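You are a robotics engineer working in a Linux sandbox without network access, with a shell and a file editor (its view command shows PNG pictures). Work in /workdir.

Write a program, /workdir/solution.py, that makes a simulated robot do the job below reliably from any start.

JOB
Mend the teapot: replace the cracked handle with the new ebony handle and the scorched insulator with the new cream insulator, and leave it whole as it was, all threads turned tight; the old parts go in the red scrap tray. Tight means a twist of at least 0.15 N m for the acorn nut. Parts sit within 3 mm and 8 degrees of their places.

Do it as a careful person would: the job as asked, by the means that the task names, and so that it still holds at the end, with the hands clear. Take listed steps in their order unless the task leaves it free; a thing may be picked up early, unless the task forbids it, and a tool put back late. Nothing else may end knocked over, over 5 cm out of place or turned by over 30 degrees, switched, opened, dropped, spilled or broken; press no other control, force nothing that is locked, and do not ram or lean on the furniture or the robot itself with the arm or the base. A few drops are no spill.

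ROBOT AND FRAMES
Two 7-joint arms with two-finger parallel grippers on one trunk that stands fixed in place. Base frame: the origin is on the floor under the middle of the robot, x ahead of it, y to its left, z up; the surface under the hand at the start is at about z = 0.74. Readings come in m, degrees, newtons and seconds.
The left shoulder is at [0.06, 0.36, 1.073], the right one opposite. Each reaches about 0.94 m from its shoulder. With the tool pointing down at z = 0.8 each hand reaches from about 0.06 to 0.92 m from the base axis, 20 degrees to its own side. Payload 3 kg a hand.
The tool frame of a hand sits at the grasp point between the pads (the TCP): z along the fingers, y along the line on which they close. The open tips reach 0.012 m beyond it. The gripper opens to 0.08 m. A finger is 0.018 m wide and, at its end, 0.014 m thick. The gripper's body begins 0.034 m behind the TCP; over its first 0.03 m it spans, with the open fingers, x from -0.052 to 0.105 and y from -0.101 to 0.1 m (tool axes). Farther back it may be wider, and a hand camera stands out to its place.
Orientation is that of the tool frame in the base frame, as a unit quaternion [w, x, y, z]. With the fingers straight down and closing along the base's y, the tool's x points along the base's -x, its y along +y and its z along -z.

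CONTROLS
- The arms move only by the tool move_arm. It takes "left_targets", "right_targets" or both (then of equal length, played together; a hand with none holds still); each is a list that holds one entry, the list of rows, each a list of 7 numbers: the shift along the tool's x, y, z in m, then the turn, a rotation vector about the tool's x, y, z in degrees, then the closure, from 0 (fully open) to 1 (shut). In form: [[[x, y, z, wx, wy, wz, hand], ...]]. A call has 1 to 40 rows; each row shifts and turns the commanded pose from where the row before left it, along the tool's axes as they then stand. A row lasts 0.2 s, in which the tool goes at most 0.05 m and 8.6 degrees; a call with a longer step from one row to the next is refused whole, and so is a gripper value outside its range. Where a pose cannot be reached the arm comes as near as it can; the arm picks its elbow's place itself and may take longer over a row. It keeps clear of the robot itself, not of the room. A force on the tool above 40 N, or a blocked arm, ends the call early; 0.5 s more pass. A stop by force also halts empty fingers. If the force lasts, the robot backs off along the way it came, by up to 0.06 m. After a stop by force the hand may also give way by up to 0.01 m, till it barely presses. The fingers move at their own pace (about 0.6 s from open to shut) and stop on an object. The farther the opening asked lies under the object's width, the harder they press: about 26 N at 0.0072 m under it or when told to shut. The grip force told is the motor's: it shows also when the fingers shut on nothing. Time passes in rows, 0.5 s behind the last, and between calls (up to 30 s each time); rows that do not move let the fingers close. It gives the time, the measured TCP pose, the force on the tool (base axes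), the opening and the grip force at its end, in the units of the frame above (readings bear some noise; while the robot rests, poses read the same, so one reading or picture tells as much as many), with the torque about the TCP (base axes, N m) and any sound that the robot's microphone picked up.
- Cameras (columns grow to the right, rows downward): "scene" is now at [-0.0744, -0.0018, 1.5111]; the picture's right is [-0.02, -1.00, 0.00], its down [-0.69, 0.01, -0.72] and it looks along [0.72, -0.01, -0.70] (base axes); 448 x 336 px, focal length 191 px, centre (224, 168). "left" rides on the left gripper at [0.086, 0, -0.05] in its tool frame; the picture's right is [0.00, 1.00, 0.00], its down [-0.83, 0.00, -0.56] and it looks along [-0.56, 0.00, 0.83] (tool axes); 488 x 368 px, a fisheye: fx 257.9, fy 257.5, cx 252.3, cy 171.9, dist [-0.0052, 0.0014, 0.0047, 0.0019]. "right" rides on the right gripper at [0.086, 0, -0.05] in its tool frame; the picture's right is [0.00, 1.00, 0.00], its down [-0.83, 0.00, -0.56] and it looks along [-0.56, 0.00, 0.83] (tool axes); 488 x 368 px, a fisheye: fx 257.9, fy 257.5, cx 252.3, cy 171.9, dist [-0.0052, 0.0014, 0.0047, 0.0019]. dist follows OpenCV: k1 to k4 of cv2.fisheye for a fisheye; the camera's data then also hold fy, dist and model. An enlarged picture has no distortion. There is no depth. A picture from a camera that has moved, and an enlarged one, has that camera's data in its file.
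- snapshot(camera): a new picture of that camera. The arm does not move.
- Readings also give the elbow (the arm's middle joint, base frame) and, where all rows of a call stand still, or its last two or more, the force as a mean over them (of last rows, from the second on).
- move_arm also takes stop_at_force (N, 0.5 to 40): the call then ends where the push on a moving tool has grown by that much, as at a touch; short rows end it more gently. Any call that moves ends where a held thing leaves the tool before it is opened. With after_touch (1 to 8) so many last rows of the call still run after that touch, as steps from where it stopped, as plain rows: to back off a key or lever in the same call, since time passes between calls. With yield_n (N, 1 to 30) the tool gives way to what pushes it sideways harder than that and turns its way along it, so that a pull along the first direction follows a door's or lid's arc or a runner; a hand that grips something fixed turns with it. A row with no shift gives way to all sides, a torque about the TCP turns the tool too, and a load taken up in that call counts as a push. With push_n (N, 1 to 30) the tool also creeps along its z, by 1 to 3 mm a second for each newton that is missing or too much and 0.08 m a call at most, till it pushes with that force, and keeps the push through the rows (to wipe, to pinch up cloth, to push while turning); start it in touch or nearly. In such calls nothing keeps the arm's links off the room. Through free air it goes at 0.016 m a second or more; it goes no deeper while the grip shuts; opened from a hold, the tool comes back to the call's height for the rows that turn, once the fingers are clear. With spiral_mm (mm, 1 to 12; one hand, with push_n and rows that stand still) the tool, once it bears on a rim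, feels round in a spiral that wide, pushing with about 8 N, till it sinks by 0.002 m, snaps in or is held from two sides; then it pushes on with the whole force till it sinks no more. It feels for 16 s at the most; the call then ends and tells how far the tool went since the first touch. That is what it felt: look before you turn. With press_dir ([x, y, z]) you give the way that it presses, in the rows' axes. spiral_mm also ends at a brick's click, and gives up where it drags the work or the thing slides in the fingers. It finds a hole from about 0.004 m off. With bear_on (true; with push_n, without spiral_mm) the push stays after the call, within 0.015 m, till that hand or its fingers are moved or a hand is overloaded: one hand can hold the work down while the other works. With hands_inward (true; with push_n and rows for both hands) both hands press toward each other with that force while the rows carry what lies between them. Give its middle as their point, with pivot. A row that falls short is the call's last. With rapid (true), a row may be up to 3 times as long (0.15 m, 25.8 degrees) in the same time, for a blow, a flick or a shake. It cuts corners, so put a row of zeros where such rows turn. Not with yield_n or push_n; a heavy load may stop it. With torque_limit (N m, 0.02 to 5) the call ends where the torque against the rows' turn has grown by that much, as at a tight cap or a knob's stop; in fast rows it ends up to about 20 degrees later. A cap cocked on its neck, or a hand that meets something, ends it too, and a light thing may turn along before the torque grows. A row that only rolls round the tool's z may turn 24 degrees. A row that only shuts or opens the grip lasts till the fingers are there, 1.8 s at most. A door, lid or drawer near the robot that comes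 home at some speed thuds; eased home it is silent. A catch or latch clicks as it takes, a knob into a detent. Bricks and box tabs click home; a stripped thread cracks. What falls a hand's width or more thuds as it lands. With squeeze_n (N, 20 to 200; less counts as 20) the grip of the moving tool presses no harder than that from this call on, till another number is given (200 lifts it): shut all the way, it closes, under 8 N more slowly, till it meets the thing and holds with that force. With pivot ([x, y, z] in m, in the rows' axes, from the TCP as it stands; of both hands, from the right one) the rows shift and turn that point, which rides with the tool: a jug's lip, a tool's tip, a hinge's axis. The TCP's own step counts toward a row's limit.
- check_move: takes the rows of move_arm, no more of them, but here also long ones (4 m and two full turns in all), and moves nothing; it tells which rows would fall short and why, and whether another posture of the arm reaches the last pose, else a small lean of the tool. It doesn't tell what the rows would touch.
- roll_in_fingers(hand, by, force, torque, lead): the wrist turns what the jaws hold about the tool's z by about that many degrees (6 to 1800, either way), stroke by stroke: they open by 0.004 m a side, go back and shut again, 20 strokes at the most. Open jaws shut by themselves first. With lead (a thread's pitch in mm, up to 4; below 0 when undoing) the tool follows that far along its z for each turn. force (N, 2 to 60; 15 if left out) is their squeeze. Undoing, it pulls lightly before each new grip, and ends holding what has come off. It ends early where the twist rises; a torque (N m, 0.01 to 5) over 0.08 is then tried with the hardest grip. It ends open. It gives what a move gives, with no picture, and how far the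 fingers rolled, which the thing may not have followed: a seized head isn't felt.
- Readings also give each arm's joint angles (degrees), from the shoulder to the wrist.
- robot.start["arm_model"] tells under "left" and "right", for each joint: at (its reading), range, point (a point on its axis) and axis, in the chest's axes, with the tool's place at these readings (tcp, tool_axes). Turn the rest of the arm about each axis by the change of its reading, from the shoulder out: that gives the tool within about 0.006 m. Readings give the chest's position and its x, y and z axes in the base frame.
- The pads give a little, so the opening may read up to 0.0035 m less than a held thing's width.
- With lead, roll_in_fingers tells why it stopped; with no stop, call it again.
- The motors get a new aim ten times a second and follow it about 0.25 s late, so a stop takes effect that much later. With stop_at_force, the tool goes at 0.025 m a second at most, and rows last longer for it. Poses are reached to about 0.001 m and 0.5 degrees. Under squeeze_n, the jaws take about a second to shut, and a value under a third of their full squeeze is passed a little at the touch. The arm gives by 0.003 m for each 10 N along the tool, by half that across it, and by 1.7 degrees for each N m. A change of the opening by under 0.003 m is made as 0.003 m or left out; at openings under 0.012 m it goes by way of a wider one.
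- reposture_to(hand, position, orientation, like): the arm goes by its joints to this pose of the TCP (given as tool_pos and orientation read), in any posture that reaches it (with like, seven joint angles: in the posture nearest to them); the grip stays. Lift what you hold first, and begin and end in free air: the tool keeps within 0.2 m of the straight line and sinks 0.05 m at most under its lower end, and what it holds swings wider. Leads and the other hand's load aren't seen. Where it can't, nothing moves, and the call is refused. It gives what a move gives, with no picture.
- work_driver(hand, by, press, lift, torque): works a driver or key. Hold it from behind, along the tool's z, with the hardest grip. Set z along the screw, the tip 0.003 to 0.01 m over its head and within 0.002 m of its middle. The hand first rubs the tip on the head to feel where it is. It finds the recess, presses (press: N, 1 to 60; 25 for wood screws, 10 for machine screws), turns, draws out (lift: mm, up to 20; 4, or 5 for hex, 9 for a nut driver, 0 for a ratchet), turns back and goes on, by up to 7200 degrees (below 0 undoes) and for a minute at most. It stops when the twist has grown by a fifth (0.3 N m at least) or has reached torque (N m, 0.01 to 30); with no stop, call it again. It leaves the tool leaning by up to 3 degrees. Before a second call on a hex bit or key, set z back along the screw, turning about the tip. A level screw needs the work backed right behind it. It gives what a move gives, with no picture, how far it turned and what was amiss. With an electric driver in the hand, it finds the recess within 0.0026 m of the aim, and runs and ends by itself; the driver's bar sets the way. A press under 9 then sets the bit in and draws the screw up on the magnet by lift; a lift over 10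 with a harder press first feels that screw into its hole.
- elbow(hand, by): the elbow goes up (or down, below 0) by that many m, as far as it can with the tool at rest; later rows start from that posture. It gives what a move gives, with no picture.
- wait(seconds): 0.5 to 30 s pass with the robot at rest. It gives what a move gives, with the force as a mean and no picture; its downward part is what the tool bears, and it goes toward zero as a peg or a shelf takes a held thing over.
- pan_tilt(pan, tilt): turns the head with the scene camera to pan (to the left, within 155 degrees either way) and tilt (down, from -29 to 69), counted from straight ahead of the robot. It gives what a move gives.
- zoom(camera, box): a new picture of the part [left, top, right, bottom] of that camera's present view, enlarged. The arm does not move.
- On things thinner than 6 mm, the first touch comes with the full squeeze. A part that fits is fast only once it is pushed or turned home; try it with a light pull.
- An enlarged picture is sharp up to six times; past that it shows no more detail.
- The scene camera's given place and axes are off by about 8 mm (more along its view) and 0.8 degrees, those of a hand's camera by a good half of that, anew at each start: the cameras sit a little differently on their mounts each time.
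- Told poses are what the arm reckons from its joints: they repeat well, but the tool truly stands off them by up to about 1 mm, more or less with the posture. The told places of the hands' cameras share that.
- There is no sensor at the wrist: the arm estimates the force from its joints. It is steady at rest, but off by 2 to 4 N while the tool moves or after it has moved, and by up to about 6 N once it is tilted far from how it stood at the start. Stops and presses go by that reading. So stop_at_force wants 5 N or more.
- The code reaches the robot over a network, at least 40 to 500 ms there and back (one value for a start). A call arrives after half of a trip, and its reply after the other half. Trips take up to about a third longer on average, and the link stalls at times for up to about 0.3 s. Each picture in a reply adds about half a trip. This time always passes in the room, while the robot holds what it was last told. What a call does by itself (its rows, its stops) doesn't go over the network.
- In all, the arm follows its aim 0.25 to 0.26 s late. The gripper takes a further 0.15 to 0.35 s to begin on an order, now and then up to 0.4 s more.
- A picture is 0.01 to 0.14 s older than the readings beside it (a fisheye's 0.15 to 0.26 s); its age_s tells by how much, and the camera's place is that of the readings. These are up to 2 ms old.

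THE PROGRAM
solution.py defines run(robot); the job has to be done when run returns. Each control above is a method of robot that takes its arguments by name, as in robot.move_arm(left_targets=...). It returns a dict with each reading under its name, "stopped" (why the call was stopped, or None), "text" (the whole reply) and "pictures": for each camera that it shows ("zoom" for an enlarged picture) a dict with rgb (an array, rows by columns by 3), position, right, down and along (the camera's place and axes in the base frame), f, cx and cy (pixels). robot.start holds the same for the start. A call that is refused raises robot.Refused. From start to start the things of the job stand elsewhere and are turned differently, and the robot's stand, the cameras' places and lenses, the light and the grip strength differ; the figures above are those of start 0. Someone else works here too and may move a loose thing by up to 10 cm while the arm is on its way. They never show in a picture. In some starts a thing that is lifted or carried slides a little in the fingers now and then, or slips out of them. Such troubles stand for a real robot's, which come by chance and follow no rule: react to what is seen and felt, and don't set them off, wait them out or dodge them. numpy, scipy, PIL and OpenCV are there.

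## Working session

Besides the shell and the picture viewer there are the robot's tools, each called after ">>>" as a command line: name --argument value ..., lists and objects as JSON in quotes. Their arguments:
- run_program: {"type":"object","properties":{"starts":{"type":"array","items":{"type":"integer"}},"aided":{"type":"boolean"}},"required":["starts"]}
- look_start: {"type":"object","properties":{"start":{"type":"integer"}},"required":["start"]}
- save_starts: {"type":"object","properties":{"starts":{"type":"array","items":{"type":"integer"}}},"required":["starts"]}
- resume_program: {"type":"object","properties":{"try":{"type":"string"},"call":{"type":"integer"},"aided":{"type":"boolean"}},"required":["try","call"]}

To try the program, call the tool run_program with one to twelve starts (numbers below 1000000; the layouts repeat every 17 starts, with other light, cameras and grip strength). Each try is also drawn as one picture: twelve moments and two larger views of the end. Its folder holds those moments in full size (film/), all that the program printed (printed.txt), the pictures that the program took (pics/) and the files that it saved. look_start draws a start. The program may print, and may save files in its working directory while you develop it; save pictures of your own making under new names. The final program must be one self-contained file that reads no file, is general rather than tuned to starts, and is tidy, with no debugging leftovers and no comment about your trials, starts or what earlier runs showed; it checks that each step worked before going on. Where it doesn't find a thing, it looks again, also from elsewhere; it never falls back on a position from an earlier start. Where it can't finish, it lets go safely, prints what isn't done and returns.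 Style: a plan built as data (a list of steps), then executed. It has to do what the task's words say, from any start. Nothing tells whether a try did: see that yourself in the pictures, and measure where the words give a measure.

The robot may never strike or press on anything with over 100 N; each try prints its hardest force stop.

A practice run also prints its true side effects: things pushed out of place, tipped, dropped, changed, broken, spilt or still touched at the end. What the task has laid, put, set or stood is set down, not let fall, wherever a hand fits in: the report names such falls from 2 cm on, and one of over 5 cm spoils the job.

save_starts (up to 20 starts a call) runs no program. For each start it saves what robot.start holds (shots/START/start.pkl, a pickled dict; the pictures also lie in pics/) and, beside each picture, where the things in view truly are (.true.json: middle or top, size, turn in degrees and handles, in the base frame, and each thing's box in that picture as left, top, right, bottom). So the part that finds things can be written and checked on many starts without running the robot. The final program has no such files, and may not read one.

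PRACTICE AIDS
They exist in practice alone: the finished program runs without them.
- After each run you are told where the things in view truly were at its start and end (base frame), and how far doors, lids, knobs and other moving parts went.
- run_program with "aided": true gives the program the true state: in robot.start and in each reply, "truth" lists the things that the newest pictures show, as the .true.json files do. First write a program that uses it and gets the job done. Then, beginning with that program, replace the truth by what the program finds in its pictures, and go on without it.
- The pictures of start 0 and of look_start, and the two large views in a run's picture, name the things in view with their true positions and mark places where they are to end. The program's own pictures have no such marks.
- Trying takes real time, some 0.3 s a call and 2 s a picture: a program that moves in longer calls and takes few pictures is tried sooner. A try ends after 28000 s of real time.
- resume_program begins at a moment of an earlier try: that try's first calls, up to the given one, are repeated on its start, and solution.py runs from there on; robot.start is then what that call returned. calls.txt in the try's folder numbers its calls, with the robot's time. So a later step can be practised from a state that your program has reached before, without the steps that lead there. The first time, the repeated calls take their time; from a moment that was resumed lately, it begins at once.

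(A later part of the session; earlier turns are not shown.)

```bash
cd /workdir && cat src/00_head.py src/10_shapes.py src/20_vision.py
```

```text
"""Mend the teapot: take off nuts, cracked handle and scorched insulator, fit the new parts, tighten."""
from contextlib import contextmanager, suppress
from copy import copy
from dataclasses import dataclass, field

import cv2
import numpy as np
from scipy.spatial import ConvexHull, KDTree
from scipy.spatial.distance import cdist
from scipy.spatial.transform import Rotation

ORIGIN, UP = np.zeros(3), np.array([0.0, 0.0, 1.0])
BENCH = 0.74


class Trouble(Exception):
    """A step did not work; it may be tried again."""


def heading(degrees):
    return np.array([np.cos(np.radians(degrees)), np.sin(np.radians(degrees)), 0.0])


def bearing(vector):
    return float(np.degrees(np.arctan2(vector[1], vector[0])))


def wrap(degrees, period=360.0):
    return (degrees + period / 2) % period - period / 2


def flat(vector):
    """Length of a vector seen from above."""
    return float(np.hypot(vector[0], vector[1]))


def unit(vectors, floor=1e-9):
    """The vectors made one long; those shorter than `floor` stay short."""
    return vectors / np.hypot(np.linalg.norm(vectors, axis=-1, keepdims=True), floor)


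def at_height(point, z):
    return np.array([point[0], point[1], z])


def turn(rotvec):
    return cv2.Rodrigues(np.asarray(rotvec, float))[0]


@dataclass
class Pose:
    p: np.ndarray
    R: np.ndarray = field(default_factory=lambda: np.eye(3))

    @staticmethod
    def upright(p, yaw=0.0):
        return Pose(np.array(p, float), turn(np.radians(yaw) * UP))

    @staticmethod
    def tool(p, yaw, lean=0.0):
        """Fingers down, the camera looking toward `yaw`, the fingers leaning that way by `lean`."""
        return Pose(np.array(p, float), turn(np.radians(yaw) * UP) @ turn([0, np.radians(180 - lean), 0]))

    def __call__(self, points):
        return np.asarray(points, float) @ self.R.T + self.p

    def __matmul__(self, other):
        return Pose(self(other.p), self.R @ other.R)

    def inverse(self):
        return Pose(-self.p @ self.R, self.R.T)

    def nudged(self, step):
        """Shifted by step[:3] and turned by step[3:], along its own axes."""
        return self @ Pose(step[:3], turn(step[3:]))

    def raised(self, height):
        return Pose(self.p + height * UP, self.R)

    def at_least(self, z):
        return self.raised(max(0.0, z - self.p[2]))

    @property
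    def yaw(self):
        return bearing(self.R[:, 0])


# ---------------------------------------------------------------- what the things look like

class Piece:
    """A convex part of a thing; `tone` tells whether it is darker (-1) or lighter (1) than what is behind it."""

    def __init__(self, millimetres, tone=0, trust=1.0):
        hull = ConvexHull(np.asarray(millimetres, float) / 1000)
        self.points = hull.points[hull.vertices]
        self.faces = np.unique(hull.equations.round(6), axis=0)
        self.tone, self.trust = tone, trust

    def moved(self, pose):
        twin = copy(self)
        normals = self.faces[:, :3] @ pose.R.T
        twin.points, twin.faces = pose(self.points), np.c_[normals, self.faces[:, 3] - normals @ pose.p]
        return twin

    def hides(self, points, eye, margin):
        """Which of the points cannot be seen from `eye`, the piece being thicker by `margin`."""
        middle = self.points.mean(0)
        rays = (points - eye) / np.linalg.norm(points - eye, axis=1)[:, None]
        size = np.linalg.norm(self.points - middle, axis=1).max()
        near = np.linalg.norm(np.cross(rays, middle - eye), axis=1) < size + 0.002
        here = points[near] @ self.faces[:, :3].T + self.faces[:, 3] - margin
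        there = self.faces[:, :3] @ eye + self.faces[:, 3] - margin
        crossing = here / (here - there + 1e-12)
        enter = np.where(there < here, crossing, 0).max(1, initial=0)
        near[near] = enter < np.where(there >= here, crossing, 1).min(1, initial=1)
        return near


def turned(profile, sides=48):
    """Points of a body of revolution from (radius, height) pairs."""
    return np.array([radius * heading(360 * k / sides) + z * UP for radius, z in profile for k in range(sides)])


def rounded(corners, radius, sides=16):
    """Points of balls set at the corners."""
    ball = turned([radius * heading(a)[:2] for a in np.linspace(-90, 90, sides // 2 + 1)], sides)
    return (np.array(corners, float)[:, None] + ball).reshape(-1, 3)


def block(xs, ys, zs):
    return np.array([(x, y, z) for x in xs for y in ys for z in zs], float)


def pipe(knots, trust):
    """A bent rod through (x, z, radius) knots."""
    balls = [rounded([(x, 0, z)], radius) for x, z, radius in knots]
    return [Piece(np.vstack(pair), trust=trust) for pair in zip(balls, balls[1:])]


def border(x, y, z, count=5):
    steps = np.linspace(-1, 1, count)
    return np.vstack([block(x * steps, (-y, y), [z]), block((-x, x), y * steps, [z])])


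def placed(shape, pose):
    return [piece.moved(pose) for piece in shape]


def columns(points):
    """The points, given in millimetres, and those below them down to the bench."""
    return np.vstack([points * [1, 1, share] for share in np.linspace(0.1, 1, 10)]) / 1000


@dataclass
class Kind:
    """Sizes are counted from the middle of the underside; a probe is a colour and level points that show it.

    It looks the same again after a turn of `period` degrees (0: it is round), and may fall over by `tilts`.
    """
    shape: list
    probes: list
    period: float
    width: float = 0.022
    grip_height: float = 0.0145
    tilts: tuple = ()

    def lying(self, tilt):
        """Its pose when it has rolled over by `tilt` on the spot where it stood."""
        points, roll = self.shape[0].points, turn([np.radians(tilt), 0, 0])
        return Pose(-at_height(roll[:, 2] * points[:, 2].max() / 2, (points @ roll[2]).min()), roll)


def handle_kind(colour):
    bar = Piece(rounded(block((-63, 63), (-7.8, 7.8), (3.2, 12.8)), 3), -1)
    holes = [Piece(turned([(3.4, 15.9), (3.4, 16)], 24) + [x, 0, 0], -1) for x in (-44, 44)]
    return Kind([bar, *holes], [(colour, border(56, 4, 12)), ("ground", border(82, 26, 8))], 180, tilts=(ON_SIDE,))


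def ring_kind(colour):
    shape = [Piece(turned([(9.6, 0), (10.4, 0.7), (10.4, 10.3), (9.6, 11)])), Piece(turned([(3.4, 10.9), (3.4, 11)], 24), -1)]
    return Kind(shape, [(colour, turned([(6.5, 11)], 12)), ("ground", turned([(21, 5)], 16))], 0, 0.020, 0.014, (ON_SIDE,))


STUD, STUD_TOP = 0.044, 0.164
RING_SEAT, HANDLE_SEAT, NUT_SEAT = 0.128, 0.139, 0.155
TRAY_FLOOR = 0.004
ON_SHOULDER, ON_SIDE, ON_DOME = 48, 90, 139

NUT = Kind([Piece(turned([(8.5, 0), (11.75, 4), (12.2, 9), (12.1, 14), (10.7, 17.5), (7.2, 20.7), (1, 22)]), trust=0.5)],
           [("pale", turned([(2, 18), (6, 18)], 8)), ("not pale", turned([(25, 11)], 16))], 0, 0.024)
NUT_FOOT = [Piece(turned([(8.7, 0), (8.7, 0.1)])), Piece(turned([(3, -0.1), (3, 0)], 24))]
TRAY = Kind([Piece(np.vstack([turned([(6, 0), (10, 24)], 16) + c for c in block((-85, 85), (-50, 50), [0])]))],
            [("red", border(82, 46, 14)), ("not red", border(106, 74, 14))], 180)
ALONG_LEAFLET = 198 * np.cos(np.linspace(0, np.pi, 19))
LEAFLET = Kind([Piece(np.vstack([block((0, 193), (-210, 210), [0]), block([135], (-210, 210), [265])]))],
               [("cream", block((14, 24), ALONG_LEAFLET, [10])), ("not ground", block([26], ALONG_LEAFLET, [35])),
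                ("ground", np.vstack([block([-12], ALONG_LEAFLET, [0]), block((0, 20, 40, 60), (-230, 230), [0])]))], 360)
POST = (pipe([(51, 68, 4.3), (55.5, 82, 4.3), (52, 97, 4.2), (44.5, 113, 4)], 0.3)
        + [Piece(turned([(4.5, 118), (8, 123), (9, 128)]) + [44, 0, 0], trust=0.5),
           Piece(turned([(2.9, 128), (2.9, 163.3), (2.3, 164)], 24) + [44, 0, 0])])
BELLY = [(51, 0), (63, 12), (68.3, 34), (68.3, 36), (65, 52), (59, 63), (46, 74), (34, 80)]
POT = Kind([Piece(turned(BELLY, 64), trust=0.4), Piece(turned([(3.5, 93), (7.4, 98), (7.4, 101), (5, 105.5), (1, 107)]), -1),
            *pipe([(87, 46, 7), (101, 70, 5.3), (111, 77, 4.8)], 0.3), *POST, *placed(POST, Pose.upright(ORIGIN, 180))],
           [("silver", turned([(25, 62), (45, 62)], 12)), ("bench", turned([(84, 40)], 24)),
            ("silver", block((98, 104, 110), [0], [72]))], 360)
FINGER = [Piece(block((-10, 10), (-1, 15), (-12, 13))),
          Piece(np.vstack([block((-11, 11), (7, 18), [-8]), block((-12, 12), (13, 40), [-40])]))]
FENCE = Piece(block((-35, 35), (-35, 35), (0, 20)))

POT_BULK = columns(np.vstack([turned([(68, 45), (55, 68), (34, 85)], 24), block(np.linspace(-66, 66, 9), (-12, 12), [178]),
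                              block((80, 95, 110, 120), (-6, 6), [82])]))
BAR_BULK, KNOB_BULK = border(66, 11, 16, 12) / 1000, turned([(12, 10), (12, 20)], 12) / 1000
TRAY_BULK = np.vstack([border(95, 60, z, 25) for z in (12, 24)]) / 1000
LEAFLET_BULK = np.vstack([block([z / 2], np.linspace(-210, 210, 29), [z]) for z in range(10, 270, 17)]) / 1000
HAND_BOXES = np.array([[(-10, -38, -34), (10, 38, 12)], [(-22, -103, -110), (22, 103, -34)],
                       [(-52, -50, -110), (0, 50, -44)], [(0, -18, -110), (116, 18, -42)],
                       [(-55, -103, -280), (85, 103, -110)]]) / 1000
WRIST_JOINTS, WRIST_RADIUS = block([88], (0, -75), [-207]) / 1000, 0.042


# ---------------------------------------------------------------- pictures

def camera_pose(picture):
    axes = np.array([picture["right"], picture["down"], picture["along"]], float).T
    return Pose(np.array(picture["position"], float), Rotation.from_matrix(axes).as_matrix())


def sample(image, pixels):
    pixels = np.clip(pixels, -1e4, 1e4).astype(np.float32)
    return cv2.remap(image, pixels[..., 0], pixels[..., 1], cv2.INTER_LINEAR, borderMode=cv2.BORDER_REPLICATE)


def ramp(value, none, full):
    return np.clip((value - none) / (full - none), 0, 1)


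COLOURS = {
    "bench": lambda light, red: ramp(red, 0.14, 0.08),
    "silver": lambda light, red: ramp(red, 0.05, 0.11) * ramp(red, 0.45, 0.35) * ramp(light, -0.8, -0.4),
    "pale": lambda light, red: ramp(red, 0.05, 0.11) * ramp(red, 0.32, 0.27) * ramp(light, -0.4, -0.05),
    "not pale": lambda light, red: ramp(red, 0.14, 0.08) + ramp(red, 0.27, 0.32),
    "cream": lambda light, red: ramp(red, -0.04, 0.0) * ramp(red, 0.36, 0.28) * ramp(light, 0.15, 0.35),
    "dark": lambda light, red: ramp(red, 0.06, 0.12) * ramp(red, 0.6, 0.5) * ramp(light, 0.25, -0.1),
    "black": lambda light, red: ramp(red, 0.06, 0.12) * ramp(red, 0.28, 0.24) * ramp(light, 0.35, 0.05),
    "brown": lambda light, red: ramp(red, 0.22, 0.26) * ramp(red, 0.5, 0.4) * ramp(light, 0.45, 0.2),
    "burnt": lambda light, red: ramp(red, 0.34, 0.42) * ramp(red, 0.7, 0.6),
    "red": lambda light, red: ramp(red, 0.5, 0.7),
    "ground": lambda light, red: ramp(red, 0.14, 0.08) + ramp(red, 0.58, 0.68),
    "not ground": lambda light, red: ramp(red, 0.05, 0.11) * ramp(red, 0.68, 0.58),
    "not red": lambda light, red: ramp(red, 0.7, 0.5),
}


@dataclass
class Mount:
    """Where a camera truly sits, seen from where it is said to sit."""
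    error: Pose = field(default_factory=lambda: Pose(ORIGIN))
    doubt: float = 0.012


class View:
    """An undistorted picture as brightness and redness, both counted from those of the green bench."""

    def __init__(self, picture, mount, told=None, blockers=()):
        self.told, self.mount, self.blockers = told or camera_pose(picture), mount, list(blockers)
        self.f, self.centre = picture["f"], np.array([picture["cx"], picture["cy"]]) - 0.5
        rgb = cv2.GaussianBlur(np.asarray(picture["rgb"], np.float32), (0, 0), 0.8) + 8
        self.size = np.array(rgb.shape[1::-1])
        light, red = np.log(rgb.mean(2)), np.log(rgb[..., 0] / rgb[..., 1])
        bench = red < np.percentile(red[::4, ::4], 15) + 0.05
        self.light, self.red = light - np.median(light[bench]), red - np.median(red[bench])
        self.shades = np.dstack([2 * np.exp(self.light / 2), 2 * np.minimum(self.red, 0.6)]).astype(np.float32)

    @property
    def camera(self):
        return self.told @ self.mount.error

    def pixels(self, points):
        seen = self.camera.inverse()(points)
        return seen[..., :2] / np.maximum(seen[..., 2:], 1e-3) * self.f + self.centre

    def holds(self, pixels, margin=0):
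        return ((pixels >= margin) & (pixels <= self.size - 1 - margin)).all(-1)

    def showing(self, colour, points, without=()):
        """How well, from 0 to 1, each point shows that colour; 0 where one of the pieces `without` is in the way."""
        image = COLOURS[colour](self.light, self.red).astype(np.float32)
        for piece in [*self.blockers, *without]:
            if self.camera.inverse()(piece.points)[:, 2].max() > 0.01:
                cv2.fillConvexPoly(image, cv2.convexHull(self.pixels(piece.points).round().astype(np.int32)), 0)
        pixels = self.pixels(points)
        return sample(image, pixels) * self.holds(pixels)

    def shows(self, kind, pose):
        """Whether the colour of such a thing is seen at that pose."""
        colour, points = kind.probes[0]
        return self.showing(colour, pose(points / 1000)[None]).mean() > 0.4


class Outline:
    """The visible outline of a shape in a view, and how strong the picture's edges are across it."""

    def __init__(self, view, shape, pose, reach):
        traced = [self.trace(view, piece, pose) for piece in shape]
        owner = np.concatenate([np.full(len(points), k) for k, (points, _) in enumerate(traced)])
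        points, normals = (np.concatenate(column) for column in zip(*traced))
        eye = view.camera.p
        seen = view.holds(view.pixels(pose(points)), 3)
        for k, piece in enumerate(shape):
            seen &= (piece.trust > 0) & (owner == k) | (owner != k) & ~piece.hides(points, pose.inverse()(eye), -0.0002)
        for piece in view.blockers:
            seen &= ~piece.hides(pose(points), eye, 0.0005)
        self.view, self.points, self.normals, self.owner = view, points[seen], normals[seen], owner[seen]
        self.trust = np.array([piece.trust for piece in shape])[self.owner]
        self.pixels, self.reach = view.pixels(pose(self.points)), int(reach)
        if len(self.points) < 8:
            raise Trouble("the thing is out of sight")
        across = self.pixels[:, None] + np.arange(-self.reach - 1, self.reach + 2)[:, None] * self.normals[:, None]
        along = self.normals[:, None, ::-1] * [1, -1]
        profile = sum(sample(view.shades, across + k * along) for k in (-1, 0, 1)) / 3
        step = profile[:, 2:] - profile[:, :-2]
        tone = np.array([piece.tone for piece in shape])[self.owner]
        step[..., 0] *= np.where(step[..., 0] * tone[:, None] > 0, 0.2, 1)
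        self.strength = np.linalg.norm(step, axis=2)

    @staticmethod
    def trace(view, piece, pose):
        pixels = view.pixels(pose(piece.points))
        ring = cv2.convexHull(pixels.astype(np.float32), returnPoints=False).ravel()
        ring = np.append(ring, ring[0])
        sides = np.diff(pixels[ring], axis=0)
        lengths = np.linalg.norm(sides, axis=1) + 1e-9
        run = np.append(0, np.cumsum(lengths))
        stops = np.linspace(0, run[-1], int(np.clip(run[-1] / 3, 12, 300)), endpoint=False)
        points = np.array([np.interp(stops, run, column) for column in piece.points[ring].T]).T
        return points, (sides[:, ::-1] * [1, -1] / lengths[:, None])[np.searchsorted(run, stops, "right") - 1]

    def slopes(self, pose):
        """How far the outline moves outward, in pixels, as the thing and the camera are nudged."""
        relative = self.view.camera.inverse() @ pose
        seen = relative(self.points)
        pull = np.c_[self.normals, -(self.normals * seen[:, :2]).sum(1) / seen[:, 2]] * self.view.f / seen[:, 2:]
        own = pull @ relative.R
        return np.hstack([own, np.cross(self.points, own), -pull, np.cross(pull, seen)])

    def ridges(self):
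        """The edges across the outline, each with a clearness from 0 to 1."""
        crest = self.strength >= cv2.dilate(self.strength, np.ones((1, 5), np.uint8))
        crest[:, [0, -1]] = False
        return crest * self.strength ** 2 / (self.strength ** 2 + 0.15 ** 2)

    def nearest_edges(self):
        """For each point, how far outward its edge lies, and how clear that is."""
        ridges, rows = self.ridges(), np.arange(len(self.points))
        best = np.clip((ridges * np.hanning(2 * self.reach + 1)).argmax(1), 1, 2 * self.reach - 1)
        before, top, after = (self.strength[rows, best + k] for k in (-1, 0, 1))
        between = np.clip((after - before) / np.maximum(4 * top - 2 * before - 2 * after, 1e-6), -0.5, 0.5)
        return best - self.reach + between, ridges[rows, best]


def snap(views, shape, pose, spread):
    """The pose, among many within `spread` of the given one, whose outline lies on the most edges."""
    spread = np.array(spread, float)
    draws = np.random.default_rng(0).uniform(-1, 1, (1500, 6)) * (np.arange(1500) > 0)[:, None]
    for _ in range(3):
        scores = 0
        for view in views:
            reach = np.abs(Outline(view, shape, pose, 1).slopes(pose)[:, :6] * spread).sum(1)
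            outline = Outline(view, shape, pose, min(reach.max(), 80) + 3)
            width, ridges = max(1.0, reach.mean() / 10), outline.ridges()
            spans = np.arange(-int(2 * width), int(2 * width) + 1)
            near = np.max([np.roll(ridges, k, 1) * np.exp(-0.5 * (k / width) ** 2) for k in spans], axis=0)
            shifts = np.rint(outline.slopes(pose)[:, :6] @ (draws * spread).T).astype(int) + outline.reach
            scores = scores + np.take_along_axis(near, np.clip(shifts, 0, 2 * outline.reach), 1).sum(0)
        pose, spread = pose.nudged(draws[scores.argmax()] * spread), spread / 3
        if width == 1.0:
            break
    return pose


def refine(views, shape, pose, spread, mount_spread=np.zeros(6), seeds=None):
    """Fits the outline to the edges of all views; gives the pose and the share of the outline that is borne out."""
    spread, total, mount = np.r_[spread, mount_spread], np.zeros(12), views[0].mount
    for reach in (6, 4, 3):
        outlines = [Outline(view, shape, seed, reach) for view, seed in zip(views, seeds or [pose] * len(views))]
        offsets, clear = (np.concatenate(column) for column in zip(*(o.nearest_edges() for o in outlines)))
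        trust = np.concatenate([o.trust for o in outlines])
        for slack in (50, 5, 2, 1) if seeds else (reach / 2, 1, 1):
            moved = [((o.view.pixels(pose(o.points)) - o.pixels) * o.normals).sum(1) for o in outlines]
            misses = offsets - np.concatenate(moved)
            weights = trust ** 2 * clear / (1 + (misses / slack) ** 2)
            slopes = np.vstack([o.slopes(pose) for o in outlines]) * spread
            step = np.linalg.solve(slopes.T * weights @ slopes + 9 * np.eye(12), slopes.T * weights @ misses - 9 * total)
            total += step
            pose, mount.error = pose.nudged((step * spread)[:6]), mount.error.nudged((step * spread)[6:])
        seeds = None
    return pose, float(np.average((clear > 0.3) & (np.abs(misses) < 1.5), weights=trust))


def settle(views, shape, pose, spread):
    """Finds a thing that is within `spread` of the given pose."""
    return refine(views, shape, snap(views, shape, pose, spread), spread)


CELL = 0.0025


def patch(middle, half_x, half_y):
    """A grid of points on the bench; x grows with the column and y with the row."""
    xs, ys = np.meshgrid(np.arange(-half_x, half_x, CELL), np.arange(-half_y, half_y, CELL))
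    return np.dstack([xs, ys, 0 * xs]) + at_height(middle, BENCH)


def guesses(views, kind, grid, without):
    """Upright poses on the grid that show the colours of the probes, with how well they do, the best first."""
    charts = [np.max([view.showing(colour, grid + points[0, 2] / 1000 * UP, without) for view in views], axis=0)
              for colour, points in kind.probes]
    half = int(max(np.linalg.norm(points[:, :2], axis=1).max() for _, points in kind.probes) / 1000 / CELL) + 1
    peaks = []
    for yaw in np.arange(0, max(kind.period, 1), 6):
        score = 1.0
        for chart, (_, points) in zip(charts, kind.probes):
            cells = np.rint(Pose.upright((0, 0, 0), yaw)(points) / 1000 / CELL).astype(int) + half
            stencil = np.zeros((2 * half + 1, 2 * half + 1), np.float32)
            np.add.at(stencil, (cells[:, 1], cells[:, 0]), 1 / len(cells))
            score = score * cv2.filter2D(chart, -1, stencil, borderType=cv2.BORDER_CONSTANT)
        score = np.maximum(cv2.GaussianBlur(score, (0, 0), 0.4 + half / 40), 0) ** (2 / len(charts))
        for _ in range(3):
            _, top, _, cell = cv2.minMaxLoc(score)
            peaks.append((top, Pose.upright(grid[cell[::-1]], yaw)))
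            cv2.circle(score, cell, half, 0, -1)
    kept = []
    for top, pose in sorted(peaks, key=lambda peak: -peak[0]):
        if top > 0.4 and all(flat(pose.p - other.p) > 0.015 or abs(wrap(pose.yaw - other.yaw)) > 15 for _, other in kept):
            kept.append((top, pose))
    return kept[:6]


def gleam(views, guess, without):
    """Where near the guess a spot of a nut's size stands out from mat, tray or wooden rim, and how cleanly (0 to 1)."""
    spots = guess.p + block(np.arange(-10, 10.1, 0.5), np.arange(-10, 10.1, 0.5), [13]) / 1000
    rings = [spots[:, None] + turned(block(radii, [0], [0])[:, :2], 24) / 1000 for radii in ((5, 8, 9.5), (14, 16))]

    def contrast(colour):
        core, halo = (np.mean([view.showing(colour, ring, without) for view in views], axis=(0, 2)) for ring in rings)
        return core * (1 - halo)

    score = max(contrast("not ground"), contrast("pale"), key=np.max)
    return Pose(at_height(spots[score >= 0.93 * score.max()].mean(0), guess.p[2])), score.max()


def best_lie(views, kind, guess, tilts):
    """Pose, share and tilt of the way of lying near the guess whose outline fits best."""
    fits = []
    for tilt in (0, *tilts):
        shape, any_way = placed(kind.shape, kind.lying(tilt)), tilt and not kind.period
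        spread = [0.007, 0.007, views[0].mount.doubt, 0, 0, 0.2 if any_way else 0.1 * bool(kind.period)]
        for yaw in range(0, 180, 20) if any_way else [0]:
            fits.append((*settle(views, shape, guess @ Pose.upright(ORIGIN, yaw), spread), tilt))
    return max(fits, key=lambda fit: fit[1])


def spot(views, kind, grid, without=(), fallen=False):
    """Where on the grid a thing of that kind is, going by colours and outline; None if it is not seen."""
    best, merit = None, 0.0
    for score, guess in guesses(views, kind, grid, without):
        view = min(views, key=lambda v: np.abs(v.pixels(guess.p) / v.size - 0.5).max())
        least = 0.65 if kind is NUT else max(0.35, 0.25 / score) if fallen else max(0.55, 0.42 / score)
        with suppress(Trouble):
            pose, share, *_ = gleam([view], guess, without) if kind is NUT else best_lie([view], kind, guess, kind.tilts * fallen)
            if share > least and score ** 2 * share > merit:
                best, merit = pose, score ** 2 * share
    return best


BALL = unit(np.random.default_rng(0).normal(size=(9000, 3)))


def fluting(view, poses):
    """For each of some poses of a nut on one spot, how well (-1 to 1) the streaks on it run along its flutes."""
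    middle = np.mean([pose(0.01 * UP) for pose in poses], axis=0)
    sight, light = view.camera.p - middle, view.shades[..., 0]
    normals = BALL[BALL @ unit(unit(sight) + UP) > 0.7]
    points = middle + NUT.width / 2 * normals
    pixels, fine = view.pixels(points), light - cv2.GaussianBlur(light, (0, 0), 0.001 * view.f / np.linalg.norm(sight))
    slopes = unit(sample(np.dstack(np.gradient(fine)[::-1]), pixels[None])[0], 0.02)

    def change(ways):
        return np.sum((slopes * unit(view.pixels(points + 1e-4 * ways) - pixels)).sum(1) ** 2)

    rounds = [np.cross(pose.R[:, 2], normals) for pose in poses]
    across, along = np.array([(change(ways), change(np.cross(normals, ways))) for ways in rounds]).T
    return (across - along) / (across + along)


def nut_lie(views, guess):
    """Pose and tilt of a nut. It mirrors the bench, so its foot and its flutes tell more than its outline."""
    poses = [Pose.upright(guess.p, yaw) for yaw in range(0, 360, 5)]
    streaks = np.mean([fluting(view, [each @ NUT.lying(60) for each in poses]) for view in views], axis=0)
    along = poses[streaks.argmax()]
    if streaks.max() > 0.28:
        tilt, seeds, otherwise = ON_SIDE, (along, along @ Pose.upright(ORIGIN, 180)), (along, ON_SHOULDER)
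    else:
        tilt, seeds, otherwise = ON_DOME, poses[::6], (guess, 0)
    fits = [settle(views, placed(NUT_FOOT, NUT.lying(tilt)), seed, [0.003, 0.004, 0.002, 0, 0, 0.26]) for seed in seeds]
    pose, share = max(fits, key=lambda fit: fit[1])
    return (pose, tilt) if share > 0.42 else otherwise


def lie_of(views, kind, guess, others):
    """Pose and tilt of a fallen thing; no pose if the views that are open to the spot do not bear it out."""
    middle = guess([[0, 0, 0.01]])
    views = [view for view in views if view.holds(view.pixels(middle), 20)[0]
             and not any(piece.hides(middle, view.camera.p, 0.005)[0] for piece in [*others, *view.blockers])]
    if not views:
        return None, 0
    if kind is NUT:
        pose, share = gleam(views, guess, others)
        return nut_lie(views, pose) if share > 0.7 else (None, 0)
    pose, share, tilt = best_lie(views, kind, guess, kind.tilts)
    return (pose, tilt) if share > 0.45 and np.mean([view.shows(kind, pose) for view in views]) > 0.6 else (None, 0)
```

```bash
cd /workdir && cat src/30_arm.py src/40_bench.py
```

```text
# ---------------------------------------------------------------- the arms

CRUISE = 0.99
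REACH = 0.78
WRIST_PLAY = 145
WRIST = np.array([0, 0, -0.17])
EMPTY = 0.008
FAST, GENTLE, SLOW, CREEP = 0.045, 0.016, 0.012, 0.002


class Arm:
    """One arm with its fingers and camera. Paces are in metres a row."""

    def __init__(self, robot, side):
        self.robot, self.side, self.sign = robot, side, 1 if side == "left" else -1
        self.shoulder = np.array([0.06, 0.36 * self.sign, 1.073])
        self.rest = Pose.tool((0.41, 0.58 * self.sign, 1.12), 0)
        self.lens, self.mount = robot.start["pictures"][side], Mount()
        self.closure, self.load, self.held, self.other = 0.0, None, None, None
        self.note(robot.start)
        self.eye, self.first_posture = self.pose.inverse() @ camera_pose(self.lens), self.joints

    def note(self, reply):
        w, x, y, z = reply[f"{self.side}_orientation"]
        self.pose = Pose(np.array(reply[f"{self.side}_tool_pos"], float), Rotation.from_quat([x, y, z, w]).as_matrix())
        self.opening, self.twist = reply[f"{self.side}_opening"], reply[f"{self.side}_torque"][2]
        self.weight = -reply[f"{self.side}_ft_force"][2]
        self.joints = [float(angle) for angle in reply[f"{self.side}_joint angles"]]

    def outward(self, point):
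        return bearing(point - self.shoulder)

    def easy_yaw(self, point):
        """The yaw at which the wrist is in the middle of its range."""
        return self.outward(point) - 45 * self.sign

    def angles(self, pose):
        """Yaw and lean of a tool pose, the yaw counted through the wrist's range."""
        yaw, middle = bearing(pose.R[:, 1]) - 90, self.easy_yaw(pose.p)
        return np.array([middle + wrap(yaw - middle), np.degrees(np.arcsin(pose.R[:, 2] @ heading(yaw)))])

    def reaches(self, pose):
        """Near the shoulder the fingers cannot lean far outward without the wrist flipping over."""
        distance, turned_by = flat(pose(WRIST) - self.shoulder), self.angles(pose)[0] - self.easy_yaw(pose.p)
        lean_out = np.degrees(np.arcsin(pose.R[:, 2] @ heading(self.outward(pose.p))))
        return max(0.28, 0.24 + lean_out / 90) < distance <= REACH and abs(turned_by) <= WRIST_PLAY

    def clearance(self, tool, points):
        """How far the hand with its camera and load, the wrist's joints and the forearm stay from the points."""
        wrist = tool @ Pose.upright(ORIGIN, bearing(tool.inverse()(self.shoulder + 0.5 * UP)))
        seen, joints = tool.inverse()(points)[:, None], wrist(WRIST_JOINTS * [1, self.sign, 1])
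        forearm = np.vstack([joints + far * unit(self.shoulder + 0.2 * UP - joints[0]) for far in (0, 0.07, 0.14, 0.21)])
        return min(np.maximum(HAND_BOXES[:, 0] - seen, seen - HAND_BOXES[:, 1]).max(2).min(),
                   cdist(points, forearm).min() - WRIST_RADIUS,
                   cdist(points, (tool @ self.held)(self.load.bulk)).min() if self.load else np.inf)

    def within_reach(self, point, z):
        out = at_height(point - self.shoulder, 0)
        return at_height(self.shoulder + out * np.clip(flat(out), 0.33, REACH - 0.03) / flat(out), z)

    def play(self, rows, **options):
        """Runs rows of shift and turn; tells whether a stop that was asked for has ended them."""
        rows = [[*map(float, row), self.closure] for row in rows]
        for first in range(0, len(rows), 40):
            reply = self.robot.move_arm(**{f"{self.side}_targets": [rows[first:first + 40]]}, **options)
            self.note(reply)
            if self.load and (self.opening < EMPTY or "left the tool" in (reply["stopped"] or "")):
                lost, self.load = self.load, None
                lost.lose((self.pose @ self.held).p)
                raise Trouble(f"the {lost.name} has left the fingers")
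            if reply["stopped"] and not options:
                raise Trouble(f"the {self.side} arm was stopped: {reply['stopped']}")
            if reply["stopped"]:
                return True
        return False

    def path(self, poses, pace=FAST):
        """The poses a row apart that lead through the given ones, the wrist going straight as seen from above."""
        way = [poses[0]]
        for start, goal in zip(poses, poses[1:]):
            first, last = self.angles(start), self.angles(goal)
            count = int(max(np.linalg.norm(goal(WRIST) - start(WRIST)) / pace, np.linalg.norm(last - first) / 7.8)) + 1
            for share in np.arange(1, count + 1) / count:
                wrist = Pose.tool(start(WRIST) + share * (goal(WRIST) - start(WRIST)), *(first + share * (last - first)))
                way.append(Pose(at_height(wrist(-WRIST), start.p[2] + share * (goal.p[2] - start.p[2])), wrist.R))
        return way

    def go(self, *goals, pace=FAST, still=0, **options):
        way, rows = self.path([self.pose, *goals], pace), []
        for before, pose in zip(way, way[1:]):
            step = before.inverse() @ pose
            swing = Rotation.from_matrix(step.R).as_rotvec(degrees=True)
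            shifts, swings = int(np.linalg.norm(step.p) / 0.049) + 1, int(np.linalg.norm(swing) / 8.5) + 1
            rows += [[*step.p / shifts * (k <= 0), *swing / swings * (k >= 0)] for k in range(1 - shifts, swings)]
        stopped = self.play(rows + [[0] * 6] * still, **options)
        if not stopped and np.linalg.norm(self.pose.p - goals[-1].p) > 0.016:
            raise Trouble(f"the {self.side} arm falls short")
        return stopped

    def aloft(self, pose):
        """The pose raised over everything on the bench and drawn in, as the reach is shorter up there."""
        excess = max(0.0, flat(pose(WRIST) - self.shoulder) - REACH + 0.025)
        return Pose(pose.p - excess * heading(self.outward(pose.p)), pose.R).at_least(CRUISE)

    def cross_to(self, goal):
        self.go(self.pose.at_least(CRUISE - 0.06), self.aloft(self.pose), self.aloft(goal))

    def travel(self, goal):
        """Goes up, over everything on the bench and down to the goal, the other arm being out of the way."""
        self.other.park()
        if flat(goal.p - self.pose.p) > 0.02 or np.abs(self.angles(goal) - self.angles(self.pose)).max() > 10:
            self.cross_to(goal)
        self.arrive(goal)

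    def arrive(self, goal):
        self.go(goal, pace=SLOW, still=2)

    @property
    def wound_up(self):
        return np.abs(self.joints[:5:2]).max() > 105

    def park(self):
        """Takes the arm aside, and back to its first posture if its shoulder, upper arm or forearm has rolled over."""
        if np.linalg.norm(self.pose.p - self.rest.p) < 0.02:
            return
        try:
            self.cross_to(self.rest)
        finally:
            if self.wound_up:
                with suppress(self.robot.Refused):
                    self.note(self.robot.reposture_to(hand=self.side, position=self.rest.p.tolist(),
                                                      orientation=[0, 0, 1, 0], like=self.first_posture))

    def lower(self, goal, force=6):
        """Creeps down until it bears on something, a little past the goal at most; gives the height left."""
        self.go(goal.raised(-force * 0.0004), pace=CREEP, stop_at_force=force)
        return self.pose.p[2] - goal.p[2]

    def roll(self, degrees, lead=0.0, pace=23.5, **options):
        """Turns about the fingers' axis, clockwise seen from above, advancing by `lead` each turn."""
        count = int(abs(degrees) / pace) + 1
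        return self.play([[0, 0, lead * degrees / 360 / count, 0, 0, degrees / count]] * count, **options)

    def open(self, opening):
        self.closure, self.load = 1 - opening / 0.08, None
        self.play([[0] * 6])

    def shut(self, width, less=0.0):
        """Grips a thing that is that wide, or up to so much less."""
        self.closure = 1.0
        for rows in (1, 3):
            self.play([[0] * 6] * rows)
            if -0.0025 - less <= self.opening - width <= 0.0025:
                return
        raise Trouble(f"the {self.side} fingers shut on {self.opening * 1000:.0f} mm, not on {width * 1000:.0f} mm")

    def look(self, point, radius, at_load=False):
        """An enlarged view of what lies within `radius` of the point."""
        seen = (self.pose @ self.eye @ self.mount.error).inverse()(point)
        focal, size = self.lens["f"], np.array(self.lens["rgb"].shape[1::-1])
        middle = seen[:2] / flat(seen) * np.arctan2(flat(seen), seen[2]) * focal + [self.lens["cx"], self.lens["cy"]]
        half = np.clip(np.arctan(radius / np.linalg.norm(seen)) * focal, 50, 160)
        middle = np.clip(middle, half, size - half)
        picture = self.robot.zoom(camera=self.side, box=[int(v) for v in (*middle - half, *middle + half)])["pictures"]["zoom"]
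        tool = Pose(self.pose.p, camera_pose(picture).R @ self.eye.R.T)
        blockers = [piece for yaw in (0, 180)
                    for piece in placed(FINGER, tool @ Pose.upright(self.opening / 2 * heading(yaw + 90), yaw))]
        if self.load and not at_load:
            blockers += placed(self.load.kind.shape, tool @ self.held)
        return View(picture, self.mount, tool @ self.eye, blockers)


# ---------------------------------------------------------------- what is where

PITCH = 0.001
OVER_POT = BENCH + 0.209
BENCH_GRID = patch((0.68, 0.15, 0), 0.38, 0.7)
LEAN_BACK, LEAN_FORTH, RIGHTS_ITSELF = -46, 26, 33


@dataclass(eq=False)
class Thing:
    """`seat` is its place on the teapot, `pose` its last known place on the bench, `turns` how far a nut is undone.

    A thing that has `fallen` may lie anywhere and anyhow; `tilt` tells how, once it has been looked at.
    """
    name: str
    kind: Kind
    seat: Pose = None
    fitted: bool = False
    pose: Pose = None
    turns: float = 0.0
    fallen: bool = False
    tilt: float = 0.0

    @property
    def perch(self):
        return self.seat.raised(self.turns * PITCH)

    @property
    def bulk(self):
        bulks = {"teapot": POT_BULK, "scrap tray": TRAY_BULK, "leaflet": LEAFLET_BULK}
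        return bulks.get(self.name, BAR_BULK if self.kind.period else KNOB_BULK)

    def lose(self, point):
        self.fitted, self.fallen, self.pose = False, True, Pose(at_height(point, BENCH))


@dataclass
class Grip:
    """A way to take a thing that lies at `pose`; it is `square` if the thing can be fitted from it."""
    awkwardness: float
    arm: Arm
    pose: Pose
    tool: Pose
    square: bool


class Workbench:
    """Finds the things, keeps track of them and chooses places and grips."""

    def __init__(self, robot):
        self.robot, self.head = robot, Mount()
        self.arms = {side: Arm(robot, side) for side in ("left", "right")}
        self.arms["left"].other, self.arms["right"].other = self.arms["right"], self.arms["left"]
        self.things = {thing.name: thing for thing in (
            Thing("teapot", POT), Thing("scrap tray", TRAY), Thing("leaflet", LEAFLET),
            Thing("ebony handle", handle_kind("black")), Thing("new insulator", ring_kind("cream")),
            Thing("cracked handle", handle_kind("brown"), Pose.upright((0, 0, HANDLE_SEAT)), True),
            Thing("scorched insulator", ring_kind("burnt"), Pose.upright((STUD, 0, RING_SEAT)), True),
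            Thing("sound insulator", ring_kind("cream"), Pose.upright((-STUD, 0, RING_SEAT)), True),
            Thing("left nut", NUT, Pose.upright((STUD, 0, NUT_SEAT)), True),
            Thing("right nut", NUT, Pose.upright((-STUD, 0, NUT_SEAT)), True))}
        self.pot, self.tray = self.things["teapot"], self.things["scrap tray"]
        self.home, self.edges, self.panorama, self.portraits, self.failed = None, None, [], [], []
        self.bare, self.clutter = np.zeros((2, *BENCH_GRID.shape[:2]), bool)

    def kind_of(self, thing, but=None, besides=()):
        """The teapot's looks take in the parts that are on it."""
        if thing is not self.pot:
            return thing.kind
        fitted = [part for part in self.things.values() if part.fitted and part is not but or part in besides]
        shape = [piece for part in fitted for piece in placed(part.kind.shape[:1], part.perch)]
        probes = [("dark", block((-60, -22, -10, 0, 10, 22, 60), (-3, 3), [150])) for part in fitted if part.kind.period]
        return Kind(POT.shape + shape, POT.probes + probes, POT.period)

    def missing(self):
        """The parts that were lost near the teapot and may be on their seats after all."""
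        taken = [id(part.seat) for part in self.things.values() if part.fitted]
        return [part for part in self.standing()
                if part.fallen and id(part.seat) not in taken and flat(part.pose.p - self.pot.pose(part.seat.p)) < 0.13]

    def looks(self, thing):
        """The ways that a thing may look."""
        doubtful = self.missing() if thing is self.pot else []
        return [*(self.kind_of(thing, besides=[part]) for part in doubtful), self.kind_of(thing)]

    def standing(self, *but):
        """The things whose place on the bench is known."""
        away = [*but, *(arm.load for arm in self.arms.values())]
        return [thing for thing in self.things.values() if thing.pose and not thing.fitted and thing not in away]

    def in_tray(self, points, margin=0.0):
        return bool(self.tray.pose) and (np.abs(self.tray.pose.inverse()(points)[..., :2]) - margin < [0.09, 0.055]).all()

    def ground(self, point):
        return at_height(point, BENCH + TRAY_FLOOR * self.in_tray(point))

    def nearest(self, point):
        return min(self.arms.values(), key=lambda arm: flat(point - arm.shoulder))

    def across(self):
        """The yaw at which a hand looks square at the handle, away from the robot."""
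        return wrap(self.pot.pose.yaw + 90, 180)

    def stretch(self, pose):
        """How far an arm has to reach for the farther stud, were the teapot at that pose."""
        return max(flat(pose([x, 0, 0]) - arm.shoulder) for x in (-STUD, STUD) for arm in self.arms.values())

    # -- looking

    def others(self, thing):
        """The pieces that a part must not be taken for."""
        standing = self.standing(thing, self.tray) if thing not in (self.pot, self.tray) else []
        tiles = np.unique(np.rint(BENCH_GRID[self.clutter & ~self.bare] / 0.04) * 0.04, axis=0)
        fences = [FENCE.moved(Pose(at_height(tile, BENCH))) for tile in tiles]
        return fences + [piece for other in standing for piece in placed(self.kind_of(other).shape, other.pose)]

    def spot(self, thing, views, grid, decoys=()):
        poses = (spot(views, kind, grid, [*self.others(thing), *decoys], thing.fallen) for kind in self.looks(thing))
        pose = next(filter(None, poses), None)
        if pose and thing is self.pot and thing.pose:
            pose = Pose.upright(pose.p, thing.pose.yaw + wrap(pose.yaw - thing.pose.yaw, 180))
        if pose:
            thing.pose = Pose(self.ground(pose.p) if thing.seat else at_height(pose.p, BENCH), pose.R)
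        return bool(pose)

    def map_bench(self, views):
        """Notes where the bench is bare; floor that looks like it is cut off by the bench's rim."""
        behind = BENCH_GRID[..., 0] > BENCH_GRID[..., 0].mean()
        for view in views:
            _, areas = cv2.connectedComponents((view.showing("bench", BENCH_GRID) > 0.5).astype(np.uint8))
            known = areas[(self.bare | behind) & (areas > 0)]
            if len(known):
                self.bare |= areas == np.bincount(known).argmax()
        self.edges = ConvexHull(BENCH_GRID[self.bare][:, :2]).equations

    def inland(self, points):
        """How far points lie from the bench's near edge and its ends."""
        edges = self.edges[self.edges[:, 0] < 0.5]
        return -(points[..., :2] @ edges[:, :2].T + edges[:, 2]).max(-1)

    def overview(self):
        """Three enlarged views from the head that cover the bench, the arms being parked."""
        for arm in self.arms.values():
            arm.park()
        self.robot.pan_tilt(pan=7, tilt=46)
        whole, views = View(self.robot.snapshot(camera="scene")["pictures"]["scene"], self.head), []
        for y in (-0.2, 0.12, 0.44):
            middle, half = whole.pixels(np.array([0.66, y, BENCH + 0.02])), np.array([0.3, 0.225]) * whole.f
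            box = [int(v) for v in (*middle - half, *middle + half)]
            views.append(View(self.robot.zoom(camera="scene", box=box)["pictures"]["zoom"], self.head))
        return views

    def places_to_look(self, thing):
        last = thing.pose.p if thing.pose else BENCH_GRID.mean((0, 1))
        if thing.pose:
            yield last
        yield from (guess.p for _, guess in guesses(self.overview(), self.kind_of(thing), BENCH_GRID, self.others(thing))[:3])
        behind_pot = [self.pot.pose.p + 0.16 * heading(way) for way in (0, 90, -90, 180) if self.pot.pose]
        everywhere = block((0.48, 0.66, 0.84), np.arange(-0.3, 0.6, 0.2), [BENCH])
        yield from behind_pot + sorted(everywhere, key=lambda point: flat(point - last))

    def look_down(self, arm, thing, point, aside=0.0):
        """A wide view from above of a place where the thing may be."""
        yaw, height = arm.outward(point), 0.11 * (thing is self.pot)
        if arm.wound_up and not arm.load:
            arm.park()
        arm.travel(Pose.tool(arm.within_reach(Pose.upright(point, yaw)([-0.04, aside, 0]), CRUISE + 0.8 * height), yaw))
        view = arm.look(point + height * UP, 0.17)
        self.map_bench([view])
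        return view

    def spot_neighbours(self, thing, view):
        """Notes anew where the other parts in the view lie, as a fallen thing may have pushed them."""
        for other in self.standing(thing):
            if other.seat and other.kind is not NUT and not other.fallen and view.holds(view.pixels(other.pose.p), 20):
                self.spot(other, [view], patch(other.pose.p, 0.11, 0.11))

    def find(self, thing, arms=None):
        """Looks from above where the thing was last seen, then from the head, then all over the bench."""
        decoys = []
        for point in self.places_to_look(thing):
            view = self.look_down(min(arms or self.arms.values(), key=lambda each: flat(point - each.shoulder)), thing, point)
            if thing.fallen:
                self.spot_neighbours(thing, view)
            for _ in range(3):
                if not self.spot(thing, [view], patch(point, 0.24, 0.24), decoys):
                    break
                if not thing.fallen or self.inspect(thing):
                    return view
                decoys += placed(thing.kind.shape, thing.pose)
            thing.fallen = bool(thing.seat and thing.pose)
        raise Trouble(f"the {thing.name} is not to be seen")

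    def inspect(self, thing):
        """Looks at a fallen thing from four sides to learn how it lies; tells whether it is really there."""
        arm, views = self.nearest(thing.pose.p), []
        over = arm.within_reach(thing.pose.p, CRUISE - 0.01)
        for swing in (80, -10, -100, -185):
            arm.travel(Pose.tool(over, arm.outward(over) + swing * arm.sign))
            views.append(arm.look(thing.pose.p + 0.01 * UP, 0.1 if thing.kind.period else 0.04))
        pose, thing.tilt = lie_of(views, thing.kind, thing.pose, self.others(thing))
        if pose:
            thing.pose, thing.fallen = Pose(self.ground(pose.p), pose.R), bool(thing.tilt)
        return bool(pose)

    def glance_at_pot(self, arm):
        """Looks for the teapot near its last place, past either side of the load if there is one."""
        last, asides = self.pot.pose.p, (0.13, -0.13) if arm.load else (0, 0.13, -0.13)
        return any(self.spot(self.pot, [self.look_down(arm, self.pot, last, aside)], patch(last, 0.24, 0.24)) for aside in asides)

    def miss_pot(self, arm):
        """Finds the teapot anew and has the step begun again."""
        if not self.glance_at_pot(arm) and not arm.load:
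            self.find(self.pot, [arm])
        raise Trouble("the teapot is not where it was")

    def sight_pot(self, arm, tool, swings, approach):
        """Measures the teapot from two sides, the hand being close over it and swung from the pose `tool`."""
        side, views = np.sign(arm.easy_yaw(tool.p) - arm.angles(tool)[0]), []
        for swing, move in zip(swings, (approach, arm.arrive)):
            move(Pose(tool.p, turn(np.radians(side * swing) * UP) @ tool.R))
            views.append(arm.look(at_height((2 * self.pot.pose.p + tool.p) / 3, BENCH + 0.135), 0.085))
        fits = [settle(views, kind.shape, self.pot.pose, [0.014, 0.014, 0.001, 0, 0, 0.12]) for kind in self.looks(self.pot)]
        pose, share = max(fits, key=lambda fit: fit[1])
        if share < 0.56:
            self.miss_pot(arm)
        self.pot.pose = pose
        return views

    def sight_seat(self, arm, seat):
        """Measures the teapot with the empty hand over that seat."""
        arm.closure = 0.3
        tool = Pose.tool(arm.within_reach(self.pot.pose(seat.p), OVER_POT), np.clip(self.across(), -20, 20))
        return self.sight_pot(arm, tool, (-40, 40), arm.travel)

    def gap_under(self, arm, thing):
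        """How far a part stands over its seat on the teapot; None if it is not there."""
        views = self.sight_seat(arm, thing.seat)
        pose, share = settle(views, thing.kind.shape[:1], self.pot.pose @ thing.perch, [0.001, 0.001, 0.007, 0, 0, 0.01])
        there = share > 0.5 and any(view.shows(thing.kind, pose) for view in views)
        return pose.p[2] - self.pot.pose(thing.seat.p)[2] if there else None

    # -- choosing places and grips

    def obstacles(self, *but):
        return np.vstack([thing.pose(thing.bulk) for thing in self.standing(*but)])

    def elbow_room(self, but):
        """A function that tells how far points are from anything on the bench, or from its edge."""
        def cells(points):
            return np.rint((points - BENCH_GRID[0, 0])[..., :2] / CELL).astype(np.int32)
        free = cv2.medianBlur(self.bare.astype(np.uint8), 5)
        cv2.fillConvexPoly(free, cv2.convexHull(cells(self.home(1.15 * POT_BULK))), 1)
        for thing in self.standing(but):
            cv2.fillConvexPoly(free, cv2.convexHull(cells(thing.pose(thing.kind.shape[0].points))), 0)
        room = cv2.distanceTransform(np.pad(free[1:-1, 1:-1], 1), cv2.DIST_L2, 5) * CELL
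        return lambda points: sample(room, cells(points)[None])[0]

    @staticmethod
    def grips(thing, arms, obstacles):
        """The ways to take a thing from the bench, the least awkward first."""
        kind, point, ways = thing.kind, thing.pose.p, []
        for arm in arms:
            outward = arm.outward(point)
            yaws = thing.pose.yaw + np.array([0, 180]) if kind.period else outward + np.arange(0, 360, 20)
            alongs = (0, -0.02, 0.02, -0.045, 0.045) if kind.period else [0]
            with_pad_edges = [] if kind.period else block(np.arange(0, 360, 5), [0], (-0.0055, 0.0055))
            options = [(Pose.upright(point, yaw), yaw, lean, along, 200 * bool(thing.tilt))
                       for yaw, lean, along in [*block(yaws, (0, 10, 18, -22, -33, -39), alongs), *with_pad_edges]]
            if thing.tilt and not kind.period:
                for side, lean in block((-1, 1), (0, 13, 24, -22, -34, -44), [0])[:, :2]:
                    swing = lean - LEAN_BACK if side > 0 else LEAN_FORTH - lean
                    left = max(0, thing.tilt - ON_SIDE * (thing.tilt > ON_SIDE) - swing)
                    extra = 1.5 * left - 40 + 60 * (left > RIGHTS_ITSELF)
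                    options.append((thing.pose @ kind.lying(thing.tilt), thing.pose.yaw + 90 * side, lean, 0, extra))
            for pose, yaw, lean, along, extra in options:
                height = kind.grip_height + 0.003 * abs(np.sin(np.radians(2 * lean)))
                tool = Pose.tool(point + along * heading(yaw) + height * UP, yaw, lean)
                square = lean >= 0 and abs(along) <= 0.03 * bool(kind.period) and not thing.tilt
                strain = abs(lean) + 300 * abs(along) + abs(wrap(yaw - outward)) / 60 + 5 * flat(tool.p - arm.shoulder)
                room = arm.clearance(tool, obstacles) if arm.reaches(tool) else 0
                if room > 0.003:
                    ways.append(Grip(strain + extra + 20 * (not square) + 2500 * max(0, 0.016 - room), arm, pose, tool, square))
        return sorted(ways, key=lambda grip: grip.awkwardness)

    def best_grip(self, thing, arms):
        """Grips like those that have failed come last."""
        def cost(grip):
            ends = np.array([(0.1, 0, 0), WRIST])
            return grip.awkwardness + 60 * sum(np.abs(grip.tool(ends) - tool(ends)).max() < 0.02 for tool in self.failed)
        return min(self.grips(thing, arms, self.obstacles(thing)), key=cost, default=None)

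    def work_place(self, wanted):
        """A place nearby for the teapot: square to the robot, both studs in reach of both arms, clear of the wanted things."""
        room, start = self.elbow_room(self.pot), self.pot.pose
        choices = [self.grips(thing, self.arms.values(), self.obstacles(thing, self.pot))[:40] for thing in wanted]

        def cost(pose):
            stretch, way, bulk = self.stretch(pose), room(np.linspace(start.p, pose.p, 25)), pose(POT_BULK)
            if way.min() < min(0.09, way[0] - 0.002) or stretch > REACH + 0.03:
                return np.inf
            awkward = sum(next((grip.awkwardness - grips[0].awkwardness for grip in grips
                                if grip.arm.clearance(grip.tool, bulk) > 0.018), 300) for grips in choices)
            effort = max(0, abs(self.across()) - 10) / 30 if pose is start else 0.15 + flat(pose.p - start.p)
            cramped, exposed = max(0, 0.115 - way[-1]), max(0, 0.56 - pose.p[0])
            return effort + awkward / 100 + 20 * max(0, stretch - 0.755) + 3 * cramped + 2 * exposed

        places = block(np.arange(0.48, 0.72, 0.012), np.arange(-0.1, 0.22, 0.012), [BENCH])
        return min([start, *(Pose.upright(place, start.yaw - self.across()) for place in [start.p, *places])], key=cost)

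    def landing(self, arm, point, yaw):
        """The tool pose that puts the arm's load down at the point, so that it comes to stand, or else to lie on its side."""
        lean = np.degrees(np.arctan2(-arm.held.R[0, 2], -arm.held.R[2, 2]))
        if not LEAN_BACK - RIGHTS_ITSELF <= lean <= LEAN_FORTH + RIGHTS_ITSELF:
            lean -= ON_SIDE * np.sign(lean)
        tool = Pose.tool(ORIGIN, yaw, np.clip(lean, LEAN_BACK, LEAN_FORTH))
        load = (tool @ arm.held)(arm.load.kind.shape[0].points)
        lowest = min(load[:, 2].min(), tool(FINGER[0].points)[:, 2].min())
        return Pose(self.ground(point) - at_height(load.mean(0), lowest), tool.R)

    def free_place(self, arm, near, taker):
        """The tool pose that puts the arm's load on a bare spot away from the edge, where the arm `taker` can get at it."""
        points, obstacles, tilted = BENCH_GRID[::8, ::8].reshape(-1, 3), self.obstacles(), bool(arm.load.tilt)
        cramped = np.maximum(0, 0.065 + 0.065 * tilted - self.elbow_room(arm.load)(points))
        exposed = np.maximum(0, 0.22 - self.inland(points))
        way, stretch = (np.linalg.norm((points - origin)[:, :2], axis=1) for origin in (near, taker.shoulder))

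        def roomy(hand, tool):
            return hand.reaches(tool) and hand.clearance(tool, obstacles) > 0.025

        for point in points[np.argsort(way + 5 * cramped + 2 * exposed + 2 * np.maximum(0, stretch - 0.68))]:
            swings = np.array([0, -30, 30, -60, 60, -90, -120])
            sideways = arm.outward(point) - 90 * arm.sign
            if flat(point - taker.within_reach(point, BENCH)) < 0.001 and any(
                    roomy(taker, Pose.tool(point + 0.014 * UP, yaw)) for yaw in taker.outward(point) + taker.sign * swings):
                for yaw in (sideways if tilted else arm.angles(arm.pose)[0], *(arm.outward(point) + arm.sign * swings)):
                    tool = self.landing(arm, point, yaw)
                    if roomy(arm, tool):
                        return tool
        raise Trouble(f"there is no room for the {arm.load.name}")

    @staticmethod
    def facing(arm, point, yaw, hand):
        """The easier of the two tool poses that bring a load to the point, turned to the yaw or its opposite."""
        def strain(tool):
            return abs(arm.angles(tool)[0] - arm.easy_yaw(point)) + 360 * (not arm.reaches(tool))
        return min((Pose.upright(point, way) @ hand for way in (yaw, yaw + 180)), key=strain)
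```

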